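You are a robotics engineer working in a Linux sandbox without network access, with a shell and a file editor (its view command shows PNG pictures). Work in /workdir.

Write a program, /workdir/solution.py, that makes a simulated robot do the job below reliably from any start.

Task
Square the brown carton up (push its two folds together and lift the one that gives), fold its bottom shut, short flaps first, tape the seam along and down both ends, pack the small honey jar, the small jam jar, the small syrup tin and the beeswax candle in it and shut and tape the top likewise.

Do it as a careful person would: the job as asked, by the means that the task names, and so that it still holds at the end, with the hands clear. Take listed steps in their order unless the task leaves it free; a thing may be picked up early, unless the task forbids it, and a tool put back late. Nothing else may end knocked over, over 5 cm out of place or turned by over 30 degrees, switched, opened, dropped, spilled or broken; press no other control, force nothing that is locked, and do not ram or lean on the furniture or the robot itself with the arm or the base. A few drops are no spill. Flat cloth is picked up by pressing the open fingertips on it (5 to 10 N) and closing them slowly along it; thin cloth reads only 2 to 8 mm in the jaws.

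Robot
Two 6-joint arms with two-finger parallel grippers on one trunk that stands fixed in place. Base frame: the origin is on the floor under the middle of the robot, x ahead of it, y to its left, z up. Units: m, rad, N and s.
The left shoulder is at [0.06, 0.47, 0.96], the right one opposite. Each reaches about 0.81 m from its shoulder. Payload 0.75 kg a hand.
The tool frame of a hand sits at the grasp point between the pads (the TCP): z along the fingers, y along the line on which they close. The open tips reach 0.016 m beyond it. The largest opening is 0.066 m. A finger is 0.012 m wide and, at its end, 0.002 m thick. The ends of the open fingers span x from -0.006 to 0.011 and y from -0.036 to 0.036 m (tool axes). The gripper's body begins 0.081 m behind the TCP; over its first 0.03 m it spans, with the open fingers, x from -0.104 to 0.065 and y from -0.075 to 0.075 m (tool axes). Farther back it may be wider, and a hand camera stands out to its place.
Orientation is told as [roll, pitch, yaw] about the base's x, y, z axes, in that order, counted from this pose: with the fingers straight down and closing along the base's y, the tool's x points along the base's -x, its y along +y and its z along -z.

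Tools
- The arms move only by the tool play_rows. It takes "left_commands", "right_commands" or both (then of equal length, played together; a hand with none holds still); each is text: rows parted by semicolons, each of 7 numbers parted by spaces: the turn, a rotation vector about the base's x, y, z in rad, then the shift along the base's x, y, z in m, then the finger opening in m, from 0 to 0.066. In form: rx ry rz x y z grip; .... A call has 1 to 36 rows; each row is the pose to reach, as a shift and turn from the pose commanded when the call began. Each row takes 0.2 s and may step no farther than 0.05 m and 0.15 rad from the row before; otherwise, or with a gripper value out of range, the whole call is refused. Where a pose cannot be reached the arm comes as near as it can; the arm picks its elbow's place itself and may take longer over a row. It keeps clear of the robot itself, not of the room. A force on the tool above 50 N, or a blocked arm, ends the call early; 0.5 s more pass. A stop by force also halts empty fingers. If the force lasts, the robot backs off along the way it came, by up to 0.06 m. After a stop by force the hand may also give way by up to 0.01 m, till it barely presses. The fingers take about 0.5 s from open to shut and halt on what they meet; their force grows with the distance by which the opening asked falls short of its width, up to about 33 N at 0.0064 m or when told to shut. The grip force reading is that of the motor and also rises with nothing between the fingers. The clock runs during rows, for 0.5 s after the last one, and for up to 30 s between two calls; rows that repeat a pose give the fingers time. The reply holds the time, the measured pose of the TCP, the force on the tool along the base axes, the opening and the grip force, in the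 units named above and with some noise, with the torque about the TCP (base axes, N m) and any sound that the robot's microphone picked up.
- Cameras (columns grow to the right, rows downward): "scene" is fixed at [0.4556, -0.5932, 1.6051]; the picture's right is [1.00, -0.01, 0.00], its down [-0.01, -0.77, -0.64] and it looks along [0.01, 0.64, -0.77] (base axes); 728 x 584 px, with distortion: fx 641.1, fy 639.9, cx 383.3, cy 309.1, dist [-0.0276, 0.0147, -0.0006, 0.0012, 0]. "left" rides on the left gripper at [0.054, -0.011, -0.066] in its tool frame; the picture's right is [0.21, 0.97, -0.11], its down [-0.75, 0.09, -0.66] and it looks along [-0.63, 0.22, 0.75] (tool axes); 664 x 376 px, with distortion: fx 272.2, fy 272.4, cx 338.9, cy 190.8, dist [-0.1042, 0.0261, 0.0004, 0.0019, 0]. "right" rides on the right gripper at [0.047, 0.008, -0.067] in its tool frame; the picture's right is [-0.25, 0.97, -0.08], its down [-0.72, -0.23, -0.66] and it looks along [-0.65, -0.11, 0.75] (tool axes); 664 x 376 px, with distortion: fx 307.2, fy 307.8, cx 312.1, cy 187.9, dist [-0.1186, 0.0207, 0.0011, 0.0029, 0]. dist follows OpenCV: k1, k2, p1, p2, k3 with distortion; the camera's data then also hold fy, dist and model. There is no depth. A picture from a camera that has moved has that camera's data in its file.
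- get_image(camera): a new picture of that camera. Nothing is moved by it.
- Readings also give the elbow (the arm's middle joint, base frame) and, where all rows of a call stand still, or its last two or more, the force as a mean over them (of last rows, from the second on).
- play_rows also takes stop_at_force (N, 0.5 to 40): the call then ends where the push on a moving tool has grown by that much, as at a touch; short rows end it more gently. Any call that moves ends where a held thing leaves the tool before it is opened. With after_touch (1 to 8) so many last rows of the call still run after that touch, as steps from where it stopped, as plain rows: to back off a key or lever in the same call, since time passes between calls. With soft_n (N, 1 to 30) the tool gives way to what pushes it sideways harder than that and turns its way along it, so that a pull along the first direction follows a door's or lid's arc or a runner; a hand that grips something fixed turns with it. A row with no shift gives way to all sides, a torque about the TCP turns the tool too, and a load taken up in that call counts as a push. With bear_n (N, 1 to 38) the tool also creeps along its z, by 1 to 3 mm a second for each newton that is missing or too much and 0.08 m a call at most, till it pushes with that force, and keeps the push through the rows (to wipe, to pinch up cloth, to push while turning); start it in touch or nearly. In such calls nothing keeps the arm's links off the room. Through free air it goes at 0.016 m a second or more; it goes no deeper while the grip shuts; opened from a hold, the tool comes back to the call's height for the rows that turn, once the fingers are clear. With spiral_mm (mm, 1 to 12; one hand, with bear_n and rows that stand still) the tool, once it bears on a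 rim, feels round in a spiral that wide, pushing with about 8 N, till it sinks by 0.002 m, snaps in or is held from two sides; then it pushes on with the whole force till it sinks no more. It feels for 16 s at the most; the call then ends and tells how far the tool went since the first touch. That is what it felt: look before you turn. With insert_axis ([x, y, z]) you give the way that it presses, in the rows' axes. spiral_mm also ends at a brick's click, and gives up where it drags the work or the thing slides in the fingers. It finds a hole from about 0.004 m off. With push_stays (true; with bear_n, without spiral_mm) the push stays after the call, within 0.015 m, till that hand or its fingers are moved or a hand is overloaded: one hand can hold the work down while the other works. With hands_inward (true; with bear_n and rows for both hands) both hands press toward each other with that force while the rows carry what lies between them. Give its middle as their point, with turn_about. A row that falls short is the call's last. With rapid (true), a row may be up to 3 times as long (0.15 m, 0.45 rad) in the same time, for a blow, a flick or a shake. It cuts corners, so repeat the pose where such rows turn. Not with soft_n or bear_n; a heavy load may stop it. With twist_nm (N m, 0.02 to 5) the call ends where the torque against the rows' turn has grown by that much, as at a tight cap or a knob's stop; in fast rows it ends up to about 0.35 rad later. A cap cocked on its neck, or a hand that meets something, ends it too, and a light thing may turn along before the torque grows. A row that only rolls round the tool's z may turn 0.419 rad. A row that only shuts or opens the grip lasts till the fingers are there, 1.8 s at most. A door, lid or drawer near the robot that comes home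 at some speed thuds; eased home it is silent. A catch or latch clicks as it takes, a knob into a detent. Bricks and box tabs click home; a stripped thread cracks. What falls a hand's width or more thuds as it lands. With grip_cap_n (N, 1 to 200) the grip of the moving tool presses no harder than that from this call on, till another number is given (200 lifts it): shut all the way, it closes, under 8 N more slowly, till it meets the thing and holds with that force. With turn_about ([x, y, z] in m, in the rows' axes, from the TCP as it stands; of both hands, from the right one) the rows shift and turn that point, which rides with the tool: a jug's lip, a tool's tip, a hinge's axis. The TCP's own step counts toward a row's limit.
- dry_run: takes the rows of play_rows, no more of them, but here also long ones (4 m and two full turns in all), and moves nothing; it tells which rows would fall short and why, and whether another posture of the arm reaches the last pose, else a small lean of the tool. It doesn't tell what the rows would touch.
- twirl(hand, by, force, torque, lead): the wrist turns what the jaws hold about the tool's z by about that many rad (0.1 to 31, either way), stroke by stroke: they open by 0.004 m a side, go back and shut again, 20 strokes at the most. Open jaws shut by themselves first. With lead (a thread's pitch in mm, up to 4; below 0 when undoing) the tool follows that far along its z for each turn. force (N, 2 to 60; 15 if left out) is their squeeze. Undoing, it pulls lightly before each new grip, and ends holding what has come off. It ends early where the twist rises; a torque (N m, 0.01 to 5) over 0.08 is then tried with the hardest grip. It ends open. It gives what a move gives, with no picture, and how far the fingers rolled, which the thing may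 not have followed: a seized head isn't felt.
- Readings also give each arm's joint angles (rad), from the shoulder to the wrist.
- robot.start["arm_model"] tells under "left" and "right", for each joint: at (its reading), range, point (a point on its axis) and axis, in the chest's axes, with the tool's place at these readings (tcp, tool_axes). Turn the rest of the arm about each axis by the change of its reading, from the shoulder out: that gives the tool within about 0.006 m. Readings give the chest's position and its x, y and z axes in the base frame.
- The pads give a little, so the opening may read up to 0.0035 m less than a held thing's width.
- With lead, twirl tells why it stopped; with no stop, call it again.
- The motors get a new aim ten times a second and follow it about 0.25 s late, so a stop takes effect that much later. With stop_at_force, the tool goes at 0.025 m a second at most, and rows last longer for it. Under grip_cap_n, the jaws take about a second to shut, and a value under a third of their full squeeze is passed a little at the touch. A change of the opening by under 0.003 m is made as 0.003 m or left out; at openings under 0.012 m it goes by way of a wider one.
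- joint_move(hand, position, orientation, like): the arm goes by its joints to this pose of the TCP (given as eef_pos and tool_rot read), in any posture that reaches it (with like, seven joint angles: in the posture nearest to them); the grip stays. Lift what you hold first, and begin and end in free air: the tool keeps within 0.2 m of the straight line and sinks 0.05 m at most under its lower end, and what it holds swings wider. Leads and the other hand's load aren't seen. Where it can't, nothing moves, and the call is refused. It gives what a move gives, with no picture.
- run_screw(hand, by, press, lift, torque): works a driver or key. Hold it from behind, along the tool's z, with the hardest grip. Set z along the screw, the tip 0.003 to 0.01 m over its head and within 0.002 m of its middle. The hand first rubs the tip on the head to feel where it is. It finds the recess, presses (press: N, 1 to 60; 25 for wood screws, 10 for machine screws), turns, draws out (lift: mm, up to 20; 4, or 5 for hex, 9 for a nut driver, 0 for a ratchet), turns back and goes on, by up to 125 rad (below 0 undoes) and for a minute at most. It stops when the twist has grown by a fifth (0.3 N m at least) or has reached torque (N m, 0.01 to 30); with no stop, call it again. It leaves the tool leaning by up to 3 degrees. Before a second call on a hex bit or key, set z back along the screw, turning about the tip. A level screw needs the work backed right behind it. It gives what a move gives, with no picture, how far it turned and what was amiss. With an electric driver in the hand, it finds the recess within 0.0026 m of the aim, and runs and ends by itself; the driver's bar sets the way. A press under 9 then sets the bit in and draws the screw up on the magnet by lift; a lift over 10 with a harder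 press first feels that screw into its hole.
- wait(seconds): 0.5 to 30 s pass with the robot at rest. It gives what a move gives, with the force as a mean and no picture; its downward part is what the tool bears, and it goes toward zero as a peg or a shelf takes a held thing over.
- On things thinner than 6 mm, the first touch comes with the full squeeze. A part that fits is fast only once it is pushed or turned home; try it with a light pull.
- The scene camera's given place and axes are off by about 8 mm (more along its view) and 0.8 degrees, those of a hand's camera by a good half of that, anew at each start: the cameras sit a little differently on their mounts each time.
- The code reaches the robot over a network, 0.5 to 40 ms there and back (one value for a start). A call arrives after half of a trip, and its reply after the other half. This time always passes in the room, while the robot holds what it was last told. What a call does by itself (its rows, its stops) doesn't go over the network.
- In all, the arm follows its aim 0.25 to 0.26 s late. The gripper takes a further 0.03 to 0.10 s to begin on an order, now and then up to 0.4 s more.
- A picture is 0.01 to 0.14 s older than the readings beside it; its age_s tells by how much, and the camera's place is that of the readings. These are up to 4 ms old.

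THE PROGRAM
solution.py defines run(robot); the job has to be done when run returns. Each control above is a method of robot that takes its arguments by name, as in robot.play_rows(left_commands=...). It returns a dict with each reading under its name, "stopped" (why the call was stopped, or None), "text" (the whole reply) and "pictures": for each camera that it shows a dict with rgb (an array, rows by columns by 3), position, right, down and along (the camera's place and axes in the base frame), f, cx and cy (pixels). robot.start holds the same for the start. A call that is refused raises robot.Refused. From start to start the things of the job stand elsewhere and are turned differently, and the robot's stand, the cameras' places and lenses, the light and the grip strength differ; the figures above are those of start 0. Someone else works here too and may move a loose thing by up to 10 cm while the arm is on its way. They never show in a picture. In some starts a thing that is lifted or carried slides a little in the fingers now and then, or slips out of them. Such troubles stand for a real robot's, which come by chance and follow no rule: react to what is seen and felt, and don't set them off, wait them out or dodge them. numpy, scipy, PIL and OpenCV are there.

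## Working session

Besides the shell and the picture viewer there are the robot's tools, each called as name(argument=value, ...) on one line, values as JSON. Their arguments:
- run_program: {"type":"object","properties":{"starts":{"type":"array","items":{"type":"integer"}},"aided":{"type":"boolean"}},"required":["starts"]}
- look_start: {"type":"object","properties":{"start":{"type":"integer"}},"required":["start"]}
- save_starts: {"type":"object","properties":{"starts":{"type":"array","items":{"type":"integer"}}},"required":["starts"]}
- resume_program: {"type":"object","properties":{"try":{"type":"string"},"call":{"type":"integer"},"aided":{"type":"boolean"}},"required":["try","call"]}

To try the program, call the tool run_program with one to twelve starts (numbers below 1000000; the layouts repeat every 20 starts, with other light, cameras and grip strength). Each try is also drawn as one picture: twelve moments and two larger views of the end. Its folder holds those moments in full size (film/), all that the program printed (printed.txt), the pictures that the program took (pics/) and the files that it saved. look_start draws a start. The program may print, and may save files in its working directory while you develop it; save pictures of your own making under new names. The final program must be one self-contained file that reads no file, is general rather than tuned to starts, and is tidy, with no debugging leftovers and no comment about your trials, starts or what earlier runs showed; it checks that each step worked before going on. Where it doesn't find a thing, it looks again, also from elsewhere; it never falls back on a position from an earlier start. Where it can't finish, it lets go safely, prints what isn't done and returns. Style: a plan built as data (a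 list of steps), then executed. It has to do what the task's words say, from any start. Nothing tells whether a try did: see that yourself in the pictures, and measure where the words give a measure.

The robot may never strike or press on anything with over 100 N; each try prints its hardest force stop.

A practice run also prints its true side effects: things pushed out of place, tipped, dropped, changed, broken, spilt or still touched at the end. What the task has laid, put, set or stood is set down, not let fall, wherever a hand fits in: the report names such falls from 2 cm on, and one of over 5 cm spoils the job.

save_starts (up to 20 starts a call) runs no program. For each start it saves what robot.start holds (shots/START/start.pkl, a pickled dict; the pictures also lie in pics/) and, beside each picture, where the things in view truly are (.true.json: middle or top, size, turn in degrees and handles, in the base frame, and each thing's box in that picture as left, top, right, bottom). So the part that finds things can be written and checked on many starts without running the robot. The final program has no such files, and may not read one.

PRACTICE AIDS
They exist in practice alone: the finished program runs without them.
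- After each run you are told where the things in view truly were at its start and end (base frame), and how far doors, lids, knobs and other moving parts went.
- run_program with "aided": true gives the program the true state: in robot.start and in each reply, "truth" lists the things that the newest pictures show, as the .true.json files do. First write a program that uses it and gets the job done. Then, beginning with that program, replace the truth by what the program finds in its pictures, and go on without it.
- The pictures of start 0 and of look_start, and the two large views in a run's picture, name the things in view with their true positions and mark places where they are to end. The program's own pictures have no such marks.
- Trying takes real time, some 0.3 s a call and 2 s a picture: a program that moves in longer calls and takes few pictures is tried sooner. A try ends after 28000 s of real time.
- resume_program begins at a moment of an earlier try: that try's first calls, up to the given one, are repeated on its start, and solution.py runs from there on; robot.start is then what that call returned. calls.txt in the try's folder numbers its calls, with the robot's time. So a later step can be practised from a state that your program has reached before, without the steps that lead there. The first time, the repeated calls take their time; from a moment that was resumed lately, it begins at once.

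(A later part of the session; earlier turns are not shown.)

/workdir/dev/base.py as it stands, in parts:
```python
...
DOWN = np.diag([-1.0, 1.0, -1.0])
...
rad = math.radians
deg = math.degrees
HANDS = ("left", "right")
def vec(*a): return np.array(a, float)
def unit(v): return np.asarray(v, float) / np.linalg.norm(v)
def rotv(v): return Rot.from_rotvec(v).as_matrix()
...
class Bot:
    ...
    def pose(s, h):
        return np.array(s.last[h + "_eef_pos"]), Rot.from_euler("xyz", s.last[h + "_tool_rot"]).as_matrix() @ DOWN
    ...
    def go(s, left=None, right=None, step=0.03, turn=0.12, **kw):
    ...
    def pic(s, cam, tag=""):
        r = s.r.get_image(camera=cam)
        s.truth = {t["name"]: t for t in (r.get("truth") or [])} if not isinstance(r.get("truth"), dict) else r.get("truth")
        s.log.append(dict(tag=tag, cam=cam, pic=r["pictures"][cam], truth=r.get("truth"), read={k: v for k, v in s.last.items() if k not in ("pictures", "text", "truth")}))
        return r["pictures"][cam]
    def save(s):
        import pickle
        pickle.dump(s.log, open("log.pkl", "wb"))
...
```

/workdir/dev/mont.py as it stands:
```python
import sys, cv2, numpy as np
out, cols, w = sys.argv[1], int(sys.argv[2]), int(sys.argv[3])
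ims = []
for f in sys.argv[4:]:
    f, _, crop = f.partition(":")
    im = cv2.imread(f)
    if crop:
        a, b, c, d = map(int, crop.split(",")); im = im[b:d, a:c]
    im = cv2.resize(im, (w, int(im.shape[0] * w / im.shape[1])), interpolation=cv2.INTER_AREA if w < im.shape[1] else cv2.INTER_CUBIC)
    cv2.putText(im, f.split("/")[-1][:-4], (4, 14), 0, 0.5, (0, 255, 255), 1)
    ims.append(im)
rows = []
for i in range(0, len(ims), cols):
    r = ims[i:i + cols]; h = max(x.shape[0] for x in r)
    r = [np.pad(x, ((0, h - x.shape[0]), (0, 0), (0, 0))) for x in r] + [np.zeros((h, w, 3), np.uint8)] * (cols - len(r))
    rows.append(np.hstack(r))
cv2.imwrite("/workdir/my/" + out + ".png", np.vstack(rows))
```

View /workdir/my/a.png

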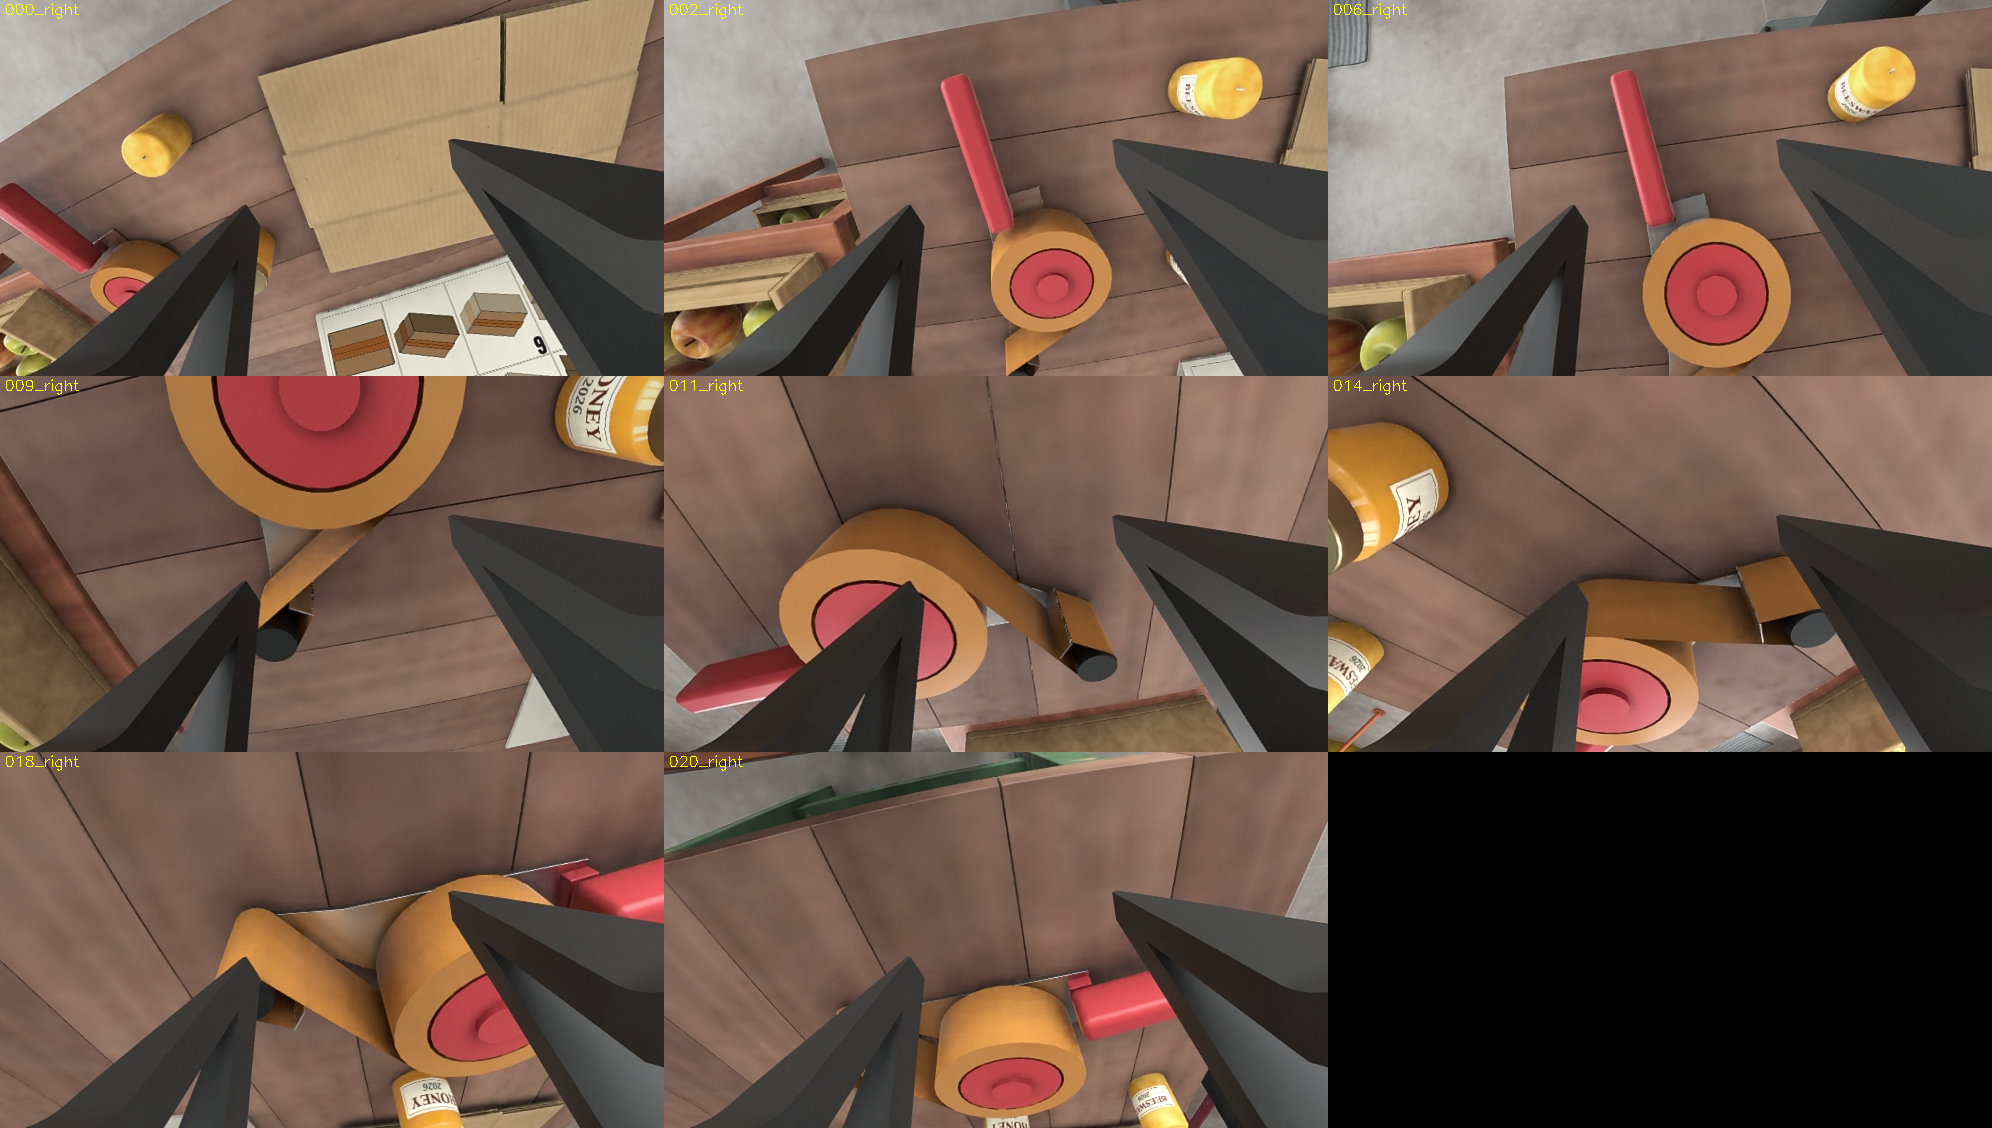

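View /workdir/runs/003_start4/film.png

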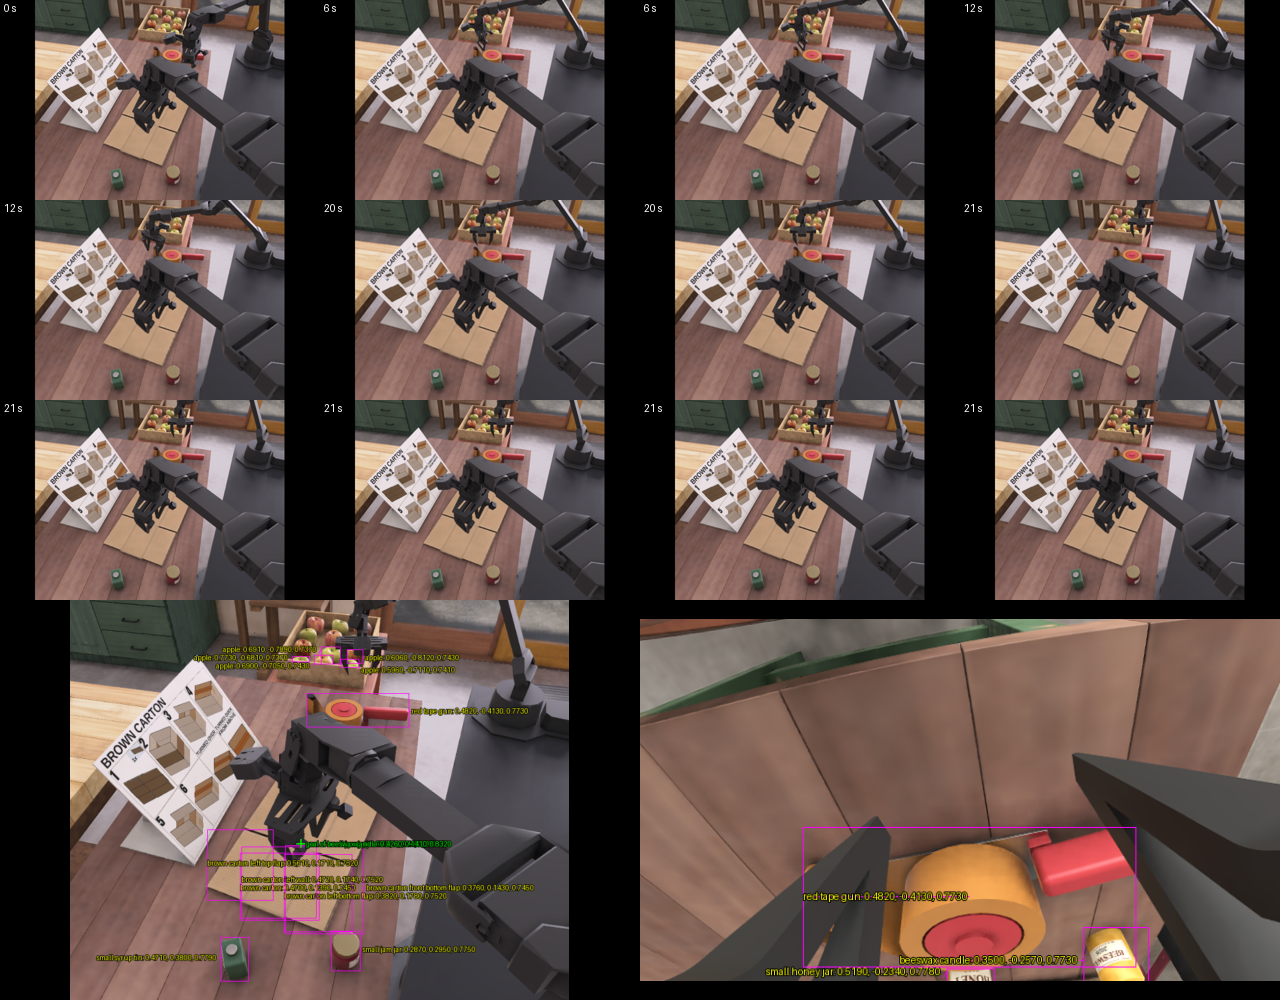

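```bash
cd /workdir/runs/003_start4; python3 /workdir/dev/mont.py a 3 500 pics/009_right.png:220,130,420,300 pics/011_right.png:300,160,500,330 pics/014_right.png:350,140,550,310
cd /workdir; cat > dev/cam.py <<'EOF'
import numpy as np, cv2
class Cam:
    def __init__(s, p):
        s.p = np.array(p["position"], float); R = np.array([p["right"], p["down"], p["along"]], float)
        u, _, vt = np.linalg.svd(R); s.R = u @ vt
        s.K = np.array([[p["f"], 0, p["cx"]], [0, p.get("fy", p["f"]), p["cy"]], [0, 0, 1]]); s.d = np.array(p["dist"], float); s.rgb = p.get("rgb")
    def proj(s, P):
        P = np.asarray(P, float); q = (P - s.p) @ s.R.T; x = q[..., 0] / q[..., 2]; y = q[..., 1] / q[..., 2]
        r = x * x + y * y; k = s.d; f = 1 + k[0] * r + k[1] * r * r
        return np.stack([(x * f + 2 * k[2] * x * y + k[3] * (r + 2 * x * x)) * s.K[0, 0] + s.K[0, 2], (y * f + k[2] * (r + 2 * y * y) + 2 * k[3] * x * y) * s.K[1, 1] + s.K[1, 2]], -1)
EOF
python3 -c "
import sys; sys.path.insert(0,'dev')
from cam import *; from base import *
import pickle
out=[]
for s,c,yaw in [(17,None,None),(6,None,None)]:
    C=Cam(pickle.load(open(f'shots/{s}/start.pkl','rb'))['pictures']['scene'])
    tz={17:0.735,6:0.739}[s]
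    row=[]
    for z in (0.002,0.054):
        cx,cy={17:(0.53,-0.54),6:(0.62,-0.37)}[s]
        u,v=np.meshgrid(np.arange(800),np.arange(500))
        P=np.stack([cx+(u-400)/2000,cy-(v-250)/2000,np.full(u.shape,tz+z)],-1)
        m=C.proj(P).astype(np.float32)
        row.append(cv2.remap(C.rgb[...,::-1],m[...,0],m[...,1],cv2.INTER_CUBIC))
    out.append(np.hstack(row))
cv2.imwrite('my/b.png',np.vstack(out))
"
```

```text
(no output)
```

View /workdir/my/a.png

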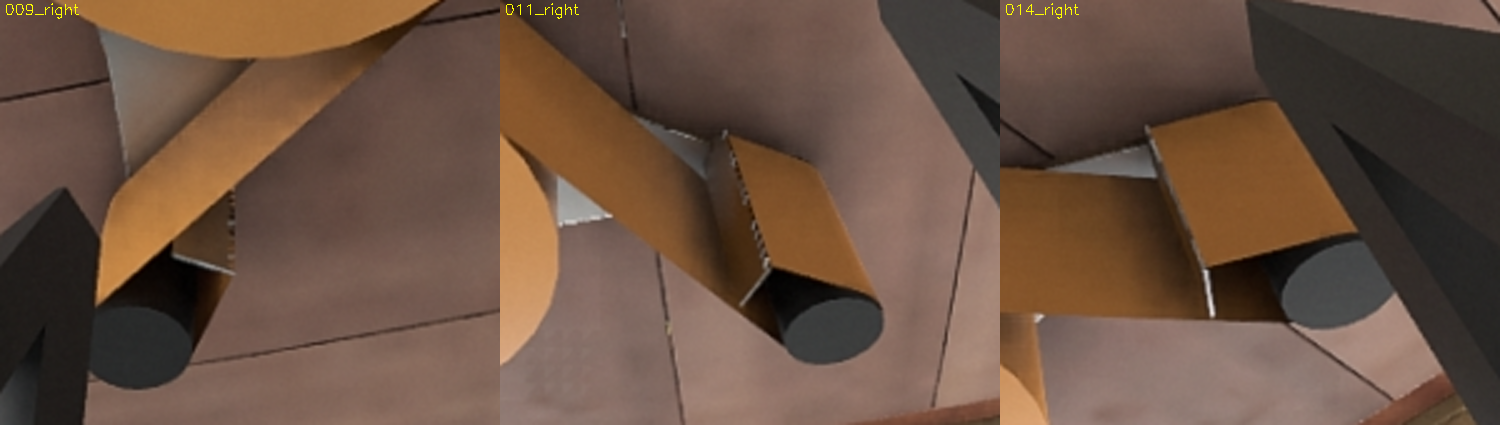

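View /workdir/my/b.png

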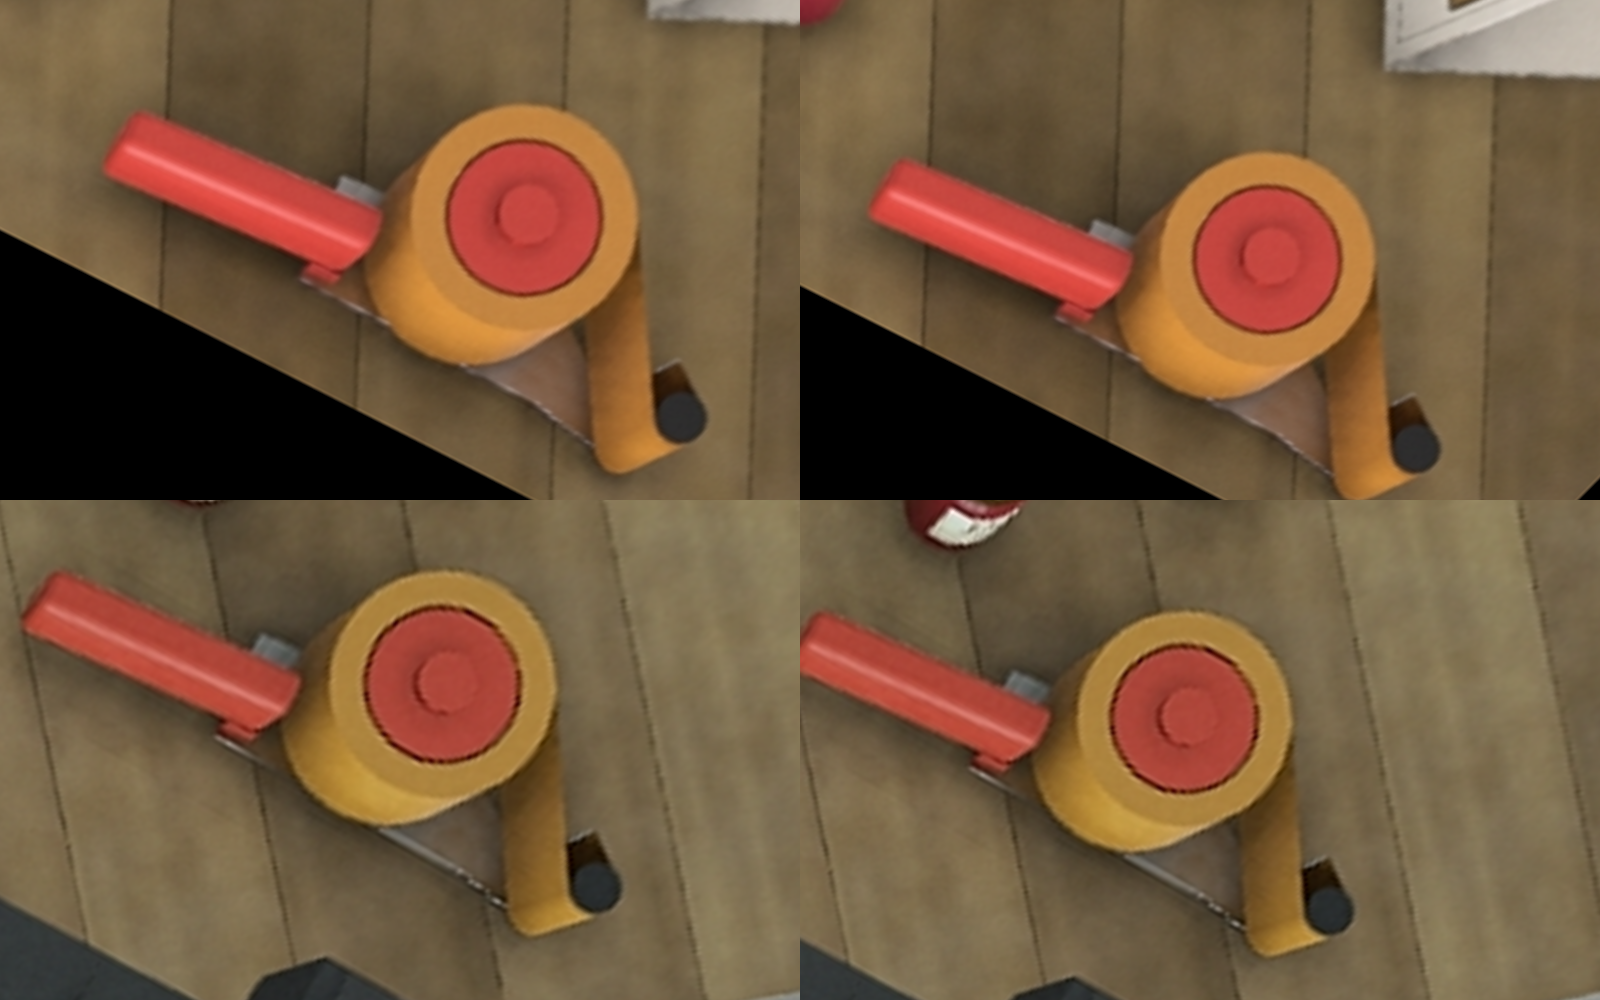

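```bash
cd /workdir; cat > dev/lay.py <<'EOF'
import sys; sys.path.insert(0,'/workdir/dev')
from cam import *; from base import *
import pickle, json
def truth(s):
    T={}
    for c in ['scene','left','right']:
        for t in json.load(open(f'/workdir/shots/{s}/pics/000_{c}.true.json'))['things']: T[t['name']]=t
    return T
def cframe(T):
    a=np.array(T['brown carton back wall']['pivot']); b=np.array(T['brown carton left wall']['centre'])
    ey=unit((b-a)*[1,1,0]); ex=np.cross(ey,Z); o=a+ey*0.29; o[2]=a[2]-0.0095
    return o,np.column_stack([ex,ey,Z])
if __name__=='__main__':
  ims=[]
  for s in range(20):
    T=truth(s); o,R=cframe(T)
    print(s,o.round(3),round(deg(math.atan2(R[1,0],R[0,0]))),*[((np.array(T[n]['centre'])-o)@R)[:2].round(3) for n in T if 'small' in n or 'candle' in n])
    C=Cam(pickle.load(open(f'/workdir/shots/{s}/start.pkl','rb'))['pictures']['scene'])
    u,v=np.meshgrid(np.arange(390),np.arange(240))
    P=np.stack([0.95-v/300,0.6-u/300,np.full(u.shape,o[2])],-1)
    m=C.proj(P).astype(np.float32)
    im=cv2.remap(C.rgb[...,::-1],m[...,0],m[...,1],cv2.INTER_CUBIC)
    for x in (0.2,0.4,0.6,0.8):
        for y in (-0.4,-0.2,0,0.2,0.4): cv2.circle(im,(int((0.6-y)*300),int((0.95-x)*300)),3 if (x,y)==(0.4,0) else 1,(255,255,0),-1)
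    cv2.putText(im,str(s),(4,14),0,0.5,(0,255,255),1)
    ims.append(im)
  cv2.imwrite('/workdir/my/b.png',np.vstack([np.hstack(ims[i:i+4]) for i in range(0,20,4)]))
EOF
python3 dev/lay.py
```

```text
0 [0.457 0.081 0.742] 10 [-0.02   0.208] [-0.087 -0.327] [0.107 0.276] [ 0.059 -0.335]
1 [0.487 0.015 0.732] -1 [-0.182 -0.321] [-0.022  0.208] [-0.128  0.224] [ 0.005 -0.33 ]
2 [0.409 0.028 0.73 ] -13 [0.089 0.166] [ 0.137 -0.402] [-0.094  0.184] [-0.034 -0.384]
3 [0.442 0.155 0.738] -1 [ 0.111 -0.336] [-0.113  0.23 ] [0.114 0.189] [ 0.048 -0.348]
4 [0.471 0.139 0.744] -2 [ 0.063 -0.371] [-0.19   0.149] [-0.009  0.241] [-0.105 -0.4  ]
5 [ 0.454 -0.031  0.74 ] -14 [ 0.138 -0.379] [-0.109  0.185] [0.058 0.248] [-0.092 -0.391]
6 [0.444 0.125 0.738] 4 [ 0.212 -0.33 ] [ 0.063 -0.352] [-0.018  0.2  ] [-0.089  0.308]
7 [0.435 0.008 0.742] -12 [-0.131  0.217] [-0.004  0.257] [-0.049 -0.415] [ 0.189 -0.268]
8 [0.453 0.036 0.732] -11 [-0.014 -0.369] [0.109 0.283] [0.112 0.209] [ 0.211 -0.312]
9 [0.429 0.01  0.74 ] -22 [-0.124  0.19 ] [-0.053  0.227] [ 0.077 -0.347] [ 0.204 -0.34 ]
10 [0.432 0.001 0.738] -11 [ 0.182 -0.3  ] [-0.162  0.279] [0.069 0.273] [ 0.016 -0.324]
11 [ 0.381 -0.037  0.744] 5 [-0.04  -0.317] [ 0.228 -0.366] [0.12  0.319] [0.071 0.189]
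12 [ 0.47  -0.014  0.734] 4 [0.14  0.187] [ 0.185 -0.377] [-0.019 -0.331] [0.224 0.157]
13 [0.445 0.041 0.734] -17 [ 0.043 -0.382] [ 0.335 -0.315] [0.16  0.237] [-0.056  0.198]
14 [0.427 0.095 0.734] -13 [-0.182  0.123] [ 0.199 -0.372] [-0.089  0.2  ] [-0.038 -0.405]
15 [ 0.446 -0.018  0.732] -9 [-0.028 -0.359] [0.169 0.249] [ 0.261 -0.241] [0.033 0.221]
16 [0.415 0.064 0.732] 7 [ 0.256 -0.323] [-0.021 -0.351] [-0.034  0.219] [0.159 0.165]
17 [ 0.462 -0.03   0.734] -22 [-0.011  0.243] [ 0.034 -0.351] [ 0.243 -0.232] [0.068 0.29 ]
18 [0.432 0.033 0.736] 5 [0.23  0.233] [-0.064 -0.408] [ 0.119 -0.341] [0.007 0.305]
19 [0.483 0.007 0.738] -25 [-0.112  0.201] [-0.018  0.164] [ 0.233 -0.327] [ 0.074 -0.33 ]
```

View /workdir/my/b.png

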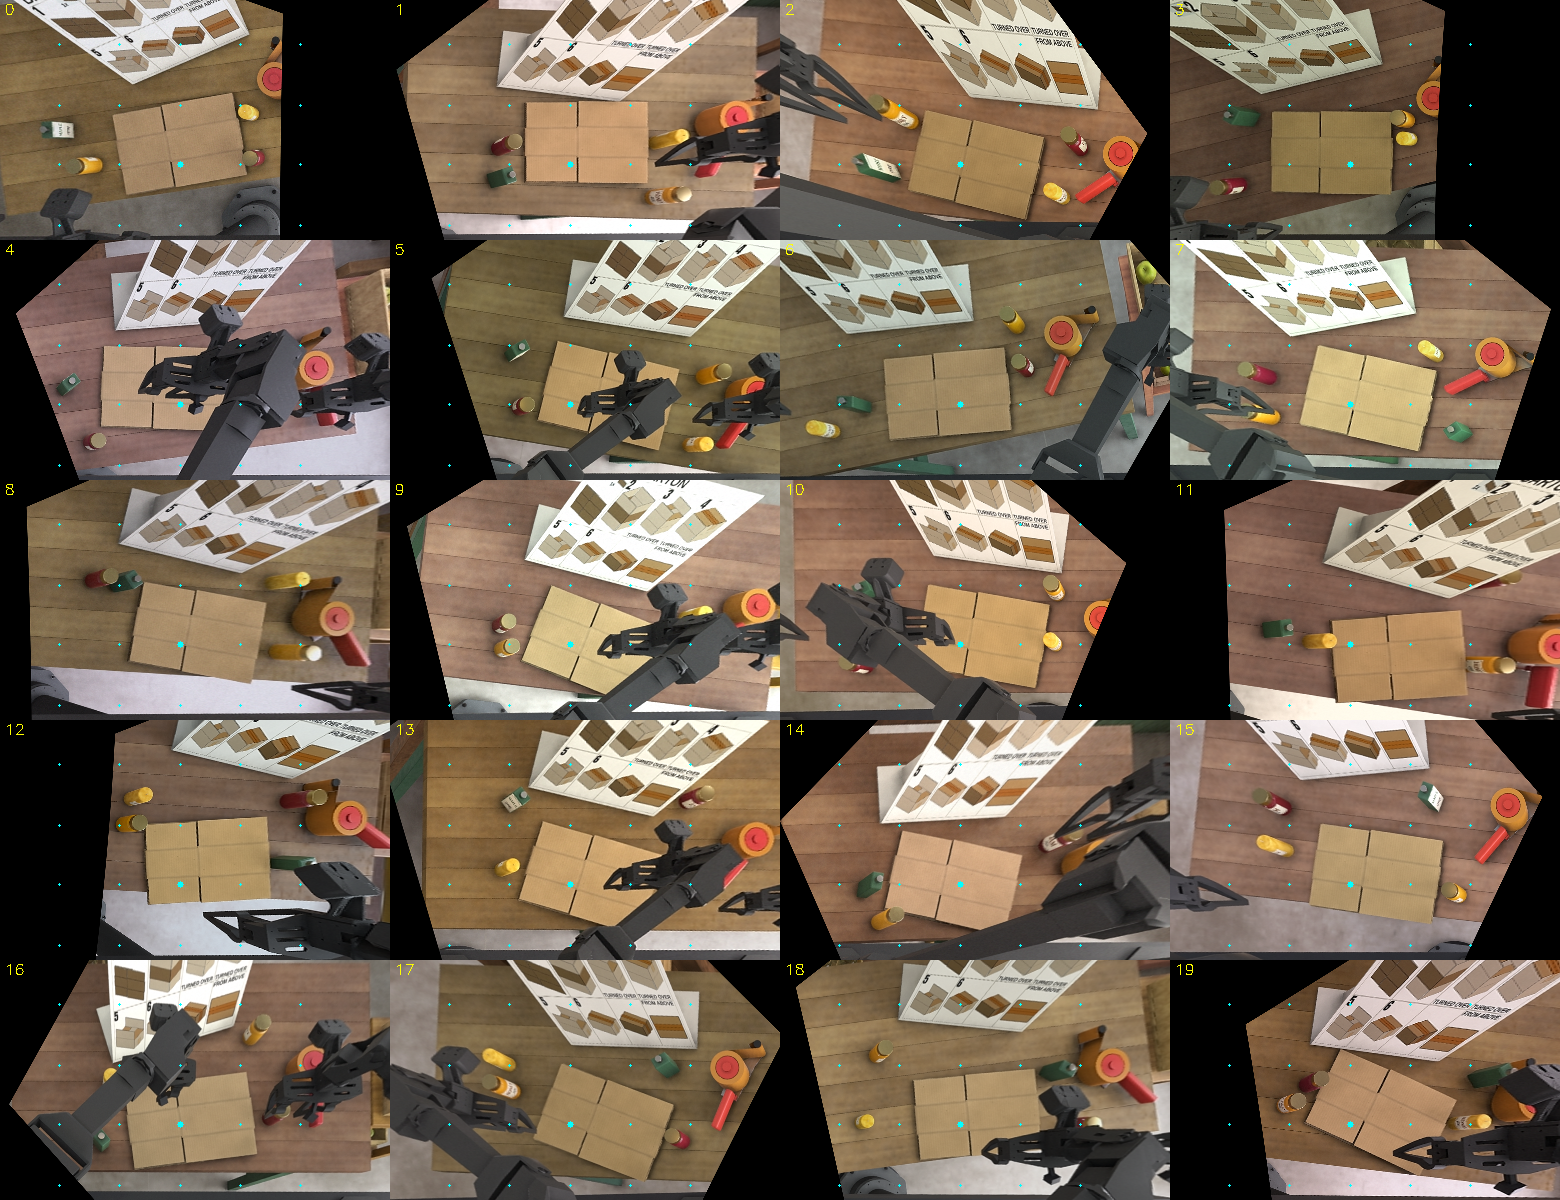

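```bash
cd /workdir/dev
cat >> base.py <<'EOF'

def tdict(r): return {t["name"].replace("brown carton ", ""): t for t in r["truth"]}
def flat_frame(T):
    a = np.array(T["back wall"]["pivot"]); b = np.array(T["left wall"]["centre"])
    ey = unit((b - a) * [1, 1, 0]); ex = np.cross(ey, Z); o = a + ey * 0.29; o[2] = a[2] - 0.0095
    return o, np.column_stack([ex, ey, Z])
def aim(az, tilt, roll=0.0):
    """az: heading in deg, tilt from straight down in deg, roll about the tool z"""
    return rotv(Z * rad(az)) @ rotv(-Y * rad(tilt)) @ DOWN @ rotv(Z * rad(roll))
def angles(r):
    T = tdict(r)
    s = " ".join("%s=%.0f" % ("".join(w[0] if w != "back" else "k" for w in n.split()), t["now"]) for n, t in sorted(T.items()) if "now" in t and (abs(t["now"]) > 0.6))
    c = T.get("brown carton")
    return s + (" C%s y%.0f t%.0f" % (c["centre"], c["yaw"], c["tilt"]) if c else "")
def brief(b, tag=""):
    o = tag + " "
    for h in HANDS:
        p, R = b.pose(h)
        o += "%s e%s F%s " % (h[0], ((p - b.cmd[h][0]) * 1000).round(0).astype(int), np.round(b.last[h + "_contact_force"]).astype(int))
    print(o, angles(b.last))
EOF
cat > e2.py <<'EOF'
def run(robot):
    b = Bot(robot)
    o, F = flat_frame(tdict(robot.start))
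    P = lambda x, y, z: o + F @ vec(x, y, z)
    RL = F @ aim(-90, 45, 90); RR = F @ aim(90, 35, 0)
    tip = lambda p, R: p - R[:, 2] * 0.016
    b.go(left=[(tip(P(0, 0.14, 0.12), RL), RL, 0.0)], right=[(tip(P(0, -0.31, 0.12), RR), RR, 0.045)]); brief(b)
    b.go(left=[(tip(P(0, 0.14, 0.02), RL), RL)], right=[(tip(P(0, -0.31, 0.02), RR), RR)]); brief(b)
    for z in (0.01, 0.0, -0.01):
        b.go(left=[(tip(P(0, 0.14, z), RL), RL)], right=[(tip(P(0, -0.31, z), RR), RR)]); brief(b, "z%.2f" % z)
    b.pic("scene"); b.pic("left"); b.pic("right"); b.pic("scene")
    b.go(left=[(tip(P(0, 0.115, -0.008), RL), RL)], right=[(tip(P(0, -0.28, -0.005), RR), RR)], step=0.01); brief(b, "in")
    for a in (10, 20, 40, 60, 80, 90, 105, 120, 105, 90, 75, 60, 45):
        R = F @ aim(90, 35 + min(a, 90) * 0.5, 0)
        b.go(right=[(tip(P(0, -0.12 - 0.15 * math.cos(rad(a)), 0.15 * math.sin(rad(a))), R), R)], step=0.012); brief(b, "a%d" % a)
        if a in (20, 90, 120, 45): b.pic("scene")
    b.save()
EOF
./mk base.py e2.py
```

```text
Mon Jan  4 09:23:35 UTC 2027
```

run_program(starts=[7], aided=true)

```text
start 7: the program ran to its end; ended at 28 s after 28 calls; force stops 2, the hardest at 67 N; side effects: gift jam is still touched; picture: runs/004_start7/film.png
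truly, at the start (base frame, m): brown carton middle [0.435, 0.008, 0.743], turned -102.0 degrees; small honey jar middle [0.351, 0.247, 0.775], turned -174.0 degrees; brown carton inside top [0.392, 0.017, 0.829], turned -102.0 degrees; small jam jar middle [0.483, 0.26, 0.772], turned 170.0 degrees; small syrup tin middle [0.303, -0.389, 0.776], turned 125.0 degrees; beeswax candle middle [0.565, -0.293, 0.77], turned 32.0 degrees; brown carton left bottom flap middle [0.354, 0.061, 0.75], turned to 0.0 degrees (shut 90.0, open 0.0); brown carton front bottom flap middle [0.343, 0.027, 0.743], turned to 0.0 degrees (shut 90.0, open 0.0); brown carton left wall middle [0.442, 0.042, 0.75], turned to 2.0 degrees (shut 90.0, open 0.0); brown carton back bottom flap middle [0.308, -0.139, 0.752], turned to 0.0 degrees (shut 90.0, open 0.0); brown carton right bottom flap middle [0.305, -0.174, 0.746], turned to -0.0 degrees (shut 90.0, open 0.0); brown carton back wall middle [0.4, -0.158, 0.752], turned to 178.0 degrees (shut 90.0, open 0.0); brown carton left top flap middle [0.53, 0.024, 0.75], turned to 0.0 degrees (shut 90.0, open 0.0); brown carton right wall middle [0.393, -0.193, 0.746], turned to 2.0 degrees (shut 90.0, open 0.0); brown carton front top flap middle [0.527, -0.011, 0.743], turned to 0.0 degrees (shut 90.0, open 0.0); brown carton back top flap middle [0.492, -0.178, 0.752], turned to 0.0 degrees (shut 90.0, open 0.0)
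truly, at the end (base frame, m): brown carton middle [0.436, 0.025, 0.743], turned -100.0 degrees; small honey jar middle [0.351, 0.247, 0.775], turned -174.0 degrees; brown carton inside top [0.392, 0.033, 0.829], turned -100.0 degrees; small jam jar middle [0.495, 0.245, 0.772], turned 174.0 degrees; small syrup tin middle [0.303, -0.389, 0.776], turned 125.0 degrees; beeswax candle middle [0.565, -0.293, 0.77], turned 32.0 degrees; brown carton left wall middle [0.442, 0.06, 0.75], turned to 2.0 degrees (shut 90.0, open 0.0); brown carton right wall middle [0.399, -0.177, 0.746], turned to 2.0 degrees (shut 90.0, open 0.0); brown carton left top flap middle [0.53, 0.044, 0.75], turned to 0.0 degrees (shut 90.0, open 0.0); brown carton back wall middle [0.405, -0.142, 0.752], turned to 178.0 degrees (shut 90.0, open 0.0); brown carton right top flap middle [0.487, -0.193, 0.746], turned to -0.0 degrees (shut 90.0, open 0.0); brown carton right bottom flap middle [0.31, -0.16, 0.746], turned to -0.0 degrees (shut 90.0, open 0.0); brown carton front top flap middle [0.528, 0.008, 0.743], turned to 0.0 degrees (shut 90.0, open 0.0); brown carton back top flap middle [0.497, -0.159, 0.752], turned to 0.0 degrees (shut 90.0, open 0.0); brown carton left bottom flap middle [0.354, 0.076, 0.75], turned to 0.0 degrees (shut 90.0, open 0.0); brown carton back bottom flap middle [0.313, -0.125, 0.752], turned to 0.0 degrees (shut 90.0, open 0.0)
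truly, parts that move: brown carton left bottom flap turns from 90 (shut) to 0 (open) degrees: 0 at the start, 0 to 0 on the way, 0 at the end; brown carton front bottom flap turns from 90 (shut) to 0 (open) degrees: 0 at the start, 0 to 0 on the way, 0 at the end; brown carton left wall turns from 90 (shut) to 0 (open) degrees: 2 at the start, 2 to 2 on the way, 2 at the end; brown carton back bottom flap turns from 90 (shut) to 0 (open) degrees: 0 at the start, 0 to 0 on the way, 0 at the end; brown carton right bottom flap turns from 90 (shut) to 0 (open) degrees: -0 at the start, -0 to -0 on the way, -0 at the end; brown carton back wall turns from 90 (shut) to 0 (open) degrees: 178 at the start, 178 to 178 on the way, 178 at the end; brown carton left top flap turns from 90 (shut) to 0 (open) degrees: 0 at the start, 0 to 0 on the way, 0 at the end; brown carton right wall turns from 90 (shut) to 0 (open) degrees: 2 at the start, 2 to 2 on the way, 2 at the end
 l e[-3 -1  1] F[ 5 -1  2] r e[-2 -1  7] F[-3  0  2]  kw=178 lw=2 rw=2 C[0.435, 0.008, 0.743] y-102 t0
 l e[ 3 -2 28] F[-12   7  26] r e[-2  0  9] F[1 0 4]  kw=178 lw=2 rw=2 C[0.435, 0.008, 0.743] y-102 t0
z0.01 l e[ 6 -4 38] F[-15   8  34] r e[-2  0  9] F[1 0 4]  kw=178 lw=2 rw=2 C[0.435, 0.008, 0.743] y-102 t0
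z0.00 l e[10 -6 49] F[-17   9  43] r e[-4 -1  8] F[-2  0  4]  kw=178 lw=2 rw=2 C[0.435, 0.008, 0.743] y-102 t0
STOPPED stopped in row 1 (left hand): the force on the tool passed its limit at 50 N (the readings are from after the stop); the commanded pose is now the measured one
z-0.01 l e[0 0 0] F[ 3 -1  6] r e[0 0 0] F[ 0  2 -1]  kw=178 lw=2 rw=2 C[0.435, 0.008, 0.743] y-102 t0
STOPPED stopped in row 6 (right hand): the force on the tool passed its limit at 67 N (the readings are from after the stop); the commanded pose is now the measured one
in l e[0 0 0] F[ 5 -5  4] r e[0 0 0] F[-6 -6  9]  kw=178 lw=2 rw=2 C[0.435, 0.008, 0.743] y-102 t0
a10 l e[0 0 0] F[ 2 -4  3] r e[ -4  -3 -10] F[ 0 -1 -5]  kw=178 lw=2 rw=2 C[0.436, 0.025, 0.743] y-100 t0
a20 l e[0 0 0] F[ 2 -4  4] r e[ 1  0 -8] F[ 6  2 -7]  kw=178 lw=2 rw=2 C[0.436, 0.025, 0.743] y-100 t0
a40 l e[0 0 0] F[ 2 -4  3] r e[  2  -2 -10] F[ 4  0 -6]  kw=178 lw=2 rw=2 C[0.436, 0.025, 0.743] y-100 t0
a60 l e[0 0 0] F[ 2 -3  3] r e[ 1 -2 -6] F[-3 -1  0]  kw=178 lw=2 rw=2 C[0.436, 0.025, 0.743] y-100 t0
a80 l e[0 0 0] F[ 2 -4  2] r e[ 3 -1 -1] F[-5 -4  4]  kw=178 lw=2 rw=2 C[0.436, 0.025, 0.743] y-100 t0
a90 l e[0 0 0] F[ 2 -4  3] r e[ 2 -1 -2] F[-5 -4  4]  kw=178 lw=2 rw=2 C[0.436, 0.025, 0.743] y-100 t0
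a105 l e[0 1 0] F[ 2 -4  2] r e[ 3 -2 -2] F[-6 -5  4]  kw=178 lw=2 rw=2 C[0.436, 0.025, 0.743] y-100 t0
a120 l e[0 1 0] F[ 3 -4  3] r e[ 2 -2 -2] F[-5 -5  4]  kw=178 lw=2 rw=2 C[0.436, 0.025, 0.743] y-100 t0
a105 l e[0 1 0] F[ 4 -3  3] r e[  3   1 -17] F[ 6  5 -6]  kw=178 lw=2 rw=2 C[0.436, 0.025, 0.743] y-100 t0
a90 l e[0 1 0] F[ 2 -3  3] r e[  3   2 -14] F[ 6  4 -7]  kw=178 lw=2 rw=2 C[0.436, 0.025, 0.743] y-100 t0
a75 l e[0 1 0] F[ 2 -2  2] r e[  3   2 -11] F[ 5  3 -6]  kw=178 lw=2 rw=2 C[0.436, 0.025, 0.743] y-100 t0
a60 l e[0 1 0] F[ 3 -4  4] r e[ 3  2 -8] F[ 6  2 -6]  kw=178 lw=2 rw=2 C[0.436, 0.025, 0.743] y-100 t0
a45 l e[0 1 0] F[ 3 -3  3] r e[ 2  2 -7] F[ 6  3 -7]  kw=178 lw=2 rw=2 C[0.436, 0.025, 0.743] y-100 t0
```

```bash
cd /workdir/runs/004_start7; ls pics/*.png | tr '\n' ' '; python3 /workdir/dev/mont.py a 3 600 pics/006_scene.png:200,100,560,480 pics/007_left.png pics/008_right.png
```

```text
pics/000_left.png pics/000_right.png pics/000_scene.png pics/007_scene.png pics/008_left.png pics/009_right.png pics/010_scene.png pics/014_scene.png pics/020_scene.png pics/023_scene.png pics/026_scene.png pics/030_scene.png [ WARN:0@0.007] global loadsave.cpp:275 findDecoder imread_('pics/006_scene.png'): can't open/read file: check file path/integrity
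Traceback (most recent call last):
  File "/workdir/dev/mont.py", line 8, in <module>
    a, b, c, d = map(int, crop.split(",")); im = im[b:d, a:c]
                                                 ~~^^^^^^^^^^
TypeError: 'NoneType' object is not subscriptable
```

View /workdir/my/a.png

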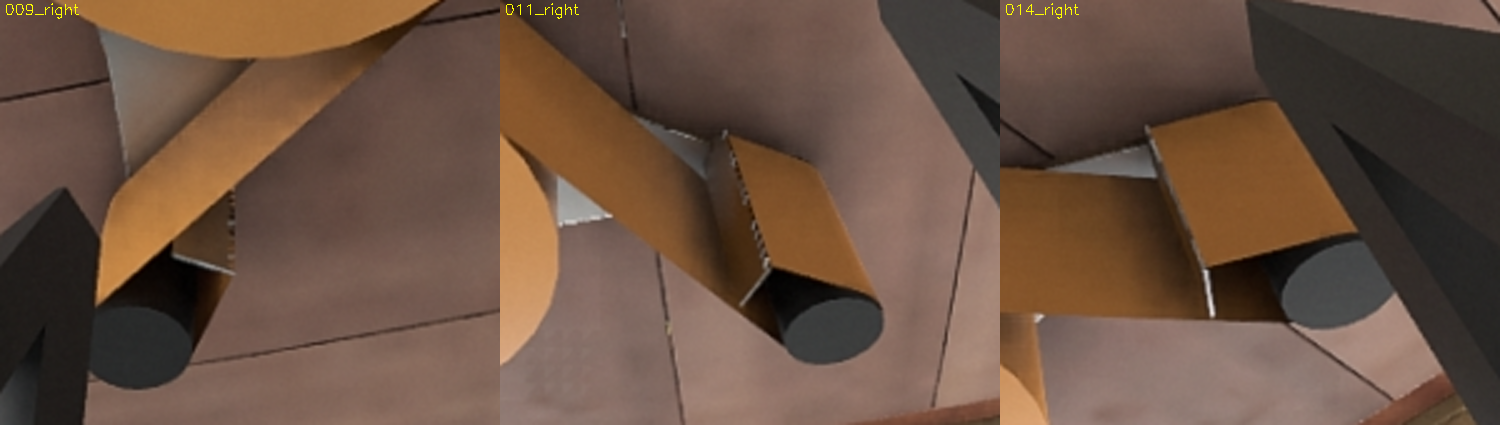

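```bash
cd /workdir/runs/004_start7; python3 /workdir/dev/mont.py a 2 600 pics/007_scene.png:200,100,560,480 pics/014_scene.png:200,100,560,480 pics/008_left.png pics/009_right.png
```

```text
(no output)
```

View /workdir/my/a.png

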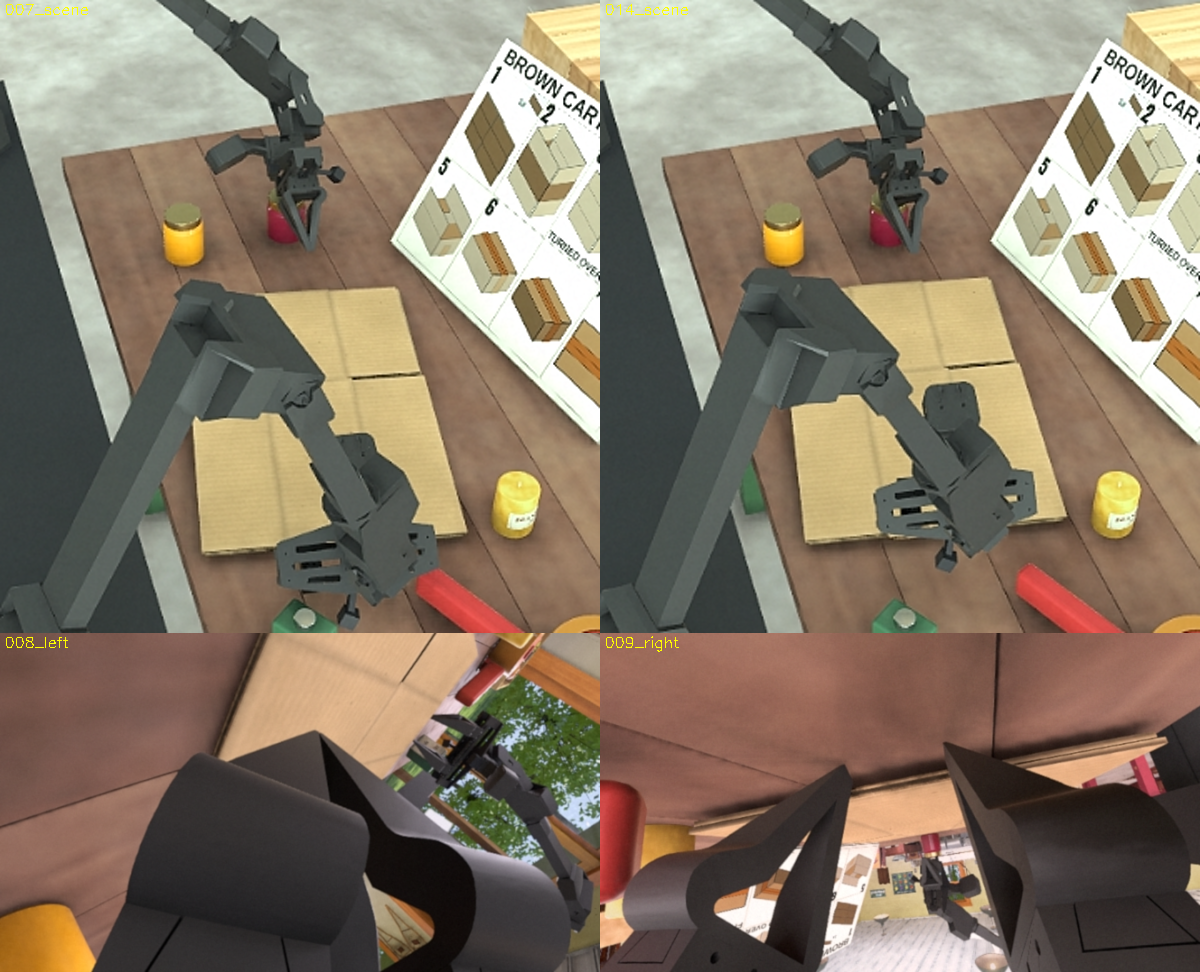

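```bash
cd /workdir/dev
cat >> base.py <<'EOF'

SHOULDER = {"left": vec(0.06, 0.47, 0.96), "right": vec(0.06, -0.47, 0.96)}
UPPER, FORE, HAND, CRANK = 0.30585, 0.3, 0.1998, 0.19595
def fk(h, q):
    A = rotv(Z * q[0]); B = A @ rotv(Y * (q[1] + q[2]))
    R = B @ rotv(Z * q[3]) @ rotv(Y * q[4]) @ rotv(Z * q[5])
    return SHOULDER[h] + A @ rotv(Y * (q[1] + CRANK)) @ Z * UPPER + B @ Z * FORE + R @ Z * HAND, R
def wrap(a): return (a + np.pi) % (2 * np.pi) - np.pi
def ik(h, p, R, near):
    c = p - R[:, 2] * HAND - SHOULDER[h]; d = min(np.linalg.norm(c), UPPER + FORE - 1e-4)
    a = math.atan2(c[1], c[0])
    s = math.atan2(math.hypot(c[0], c[1]), c[2]) - math.acos((UPPER ** 2 + d * d - FORE ** 2) / (2 * UPPER * d)) - CRANK
    e = math.acos((d * d - UPPER ** 2 - FORE ** 2) / (2 * UPPER * FORE)) + CRANK
    M = (rotv(Z * a) @ rotv(Y * (s + e))).T @ R
    f = math.atan2(M[1, 2], M[0, 2]); w = math.acos(np.clip(M[2, 2], -1, 1)); r = math.atan2(M[2, 1], -M[2, 0])
    return min((vec(a, s, e, f, w, r), vec(a, s, e, wrap(f + np.pi), -w, wrap(r + np.pi))), key=lambda q: np.abs(wrap(q - near)).sum())
def joints(h, r):
    q = np.array(r[h + "_joint angles"])[[0, 1, 3, 4, 5, 6]]
    return q * ([-1, 1, 1, -1, 1, -1] if h == "left" else 1)
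EOF
cat > e3.py <<'EOF'
def run(robot):
    import pickle
    b = Bot(robot); rng = np.random.default_rng(1); J = []
    o, F = flat_frame(tdict(robot.start))
    b.go(left=[(vec(0.3, 0.45, 1.05), aim(0, 30), 0.066)], right=[(vec(0.3, -0.45, 1.05), aim(0, 30), 0.066)]); b.pic("scene", "home")
    for i in range(22):
        tg = {}
        for h, sg in (("left", 1), ("right", -1)):
            while True:
                p = vec(rng.uniform(0.3, 0.48), sg * rng.uniform(0.12, 0.3), rng.uniform(0.9, 1.0))
                d = o - F[:, 1] * 0.085 - p
                R = aim(deg(math.atan2(d[1], d[0])) + rng.uniform(-35, 35), rng.uniform(-15, 30), rng.uniform(-40, 40)) if i % 2 else aim(deg(math.atan2(d[1], d[0])) + rng.uniform(-35, 35), rng.uniform(30, 60), sg * rng.uniform(60, 150))
                q = ik(h, p, R, vec(0, 0, 1.5, 0, 1.5, 0))
                if q[4] > 0.45 and q[4] < 2 and q[2] > 0.8 and abs(q[3]) < 1.3 and abs(q[5]) < 2.7: break
            tg[h] = (p, R)
        for k in range(4):
            if k:
                sc = (0, 0.015, 0.005, 0.01)[k]
                tg = {h: (tg[h][0] + rng.normal(size=3) * sc * 0.7, rotv(rng.normal(size=3) * sc * 3) @ tg[h][1]) for h in HANDS}
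            b.go(left=[tg["left"]], right=[tg["right"]], step=0.04, turn=0.14)
            if k == 3: b.go(left=[tg["left"]] * 3, right=[tg["right"]] * 3)
            J.append((k, dict(tg), {k: v for k, v in b.last.items() if k not in ("truth", "text")}))
        b.pic("left"); b.pic("right")
        if i % 3 == 0: b.pic("scene")
    b.go(left=[(vec(0.33, 0.2, 1.0), aim(-45, 30), 0.066)], right=[(vec(0.33, -0.2, 1.0), aim(45, 30), 0.066)])
    for roll, g in ((0, 0.066), (0, 0.0), (-90, 0.0), (-180, 0.0)):
        b.go(left=[(vec(0.33, 0.08, 0.95), aim(-90 - roll, 0), g)] * 4, right=[(vec(0.33, -0.12, 1.0), aim(90, 50), 0.066)])
        b.pic("right", "hand"); b.pic("left", "own")
    b.save(); pickle.dump(J, open("J.pkl", "wb"))
EOF
./mk base.py e3.py
```

```text
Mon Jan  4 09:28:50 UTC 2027
```

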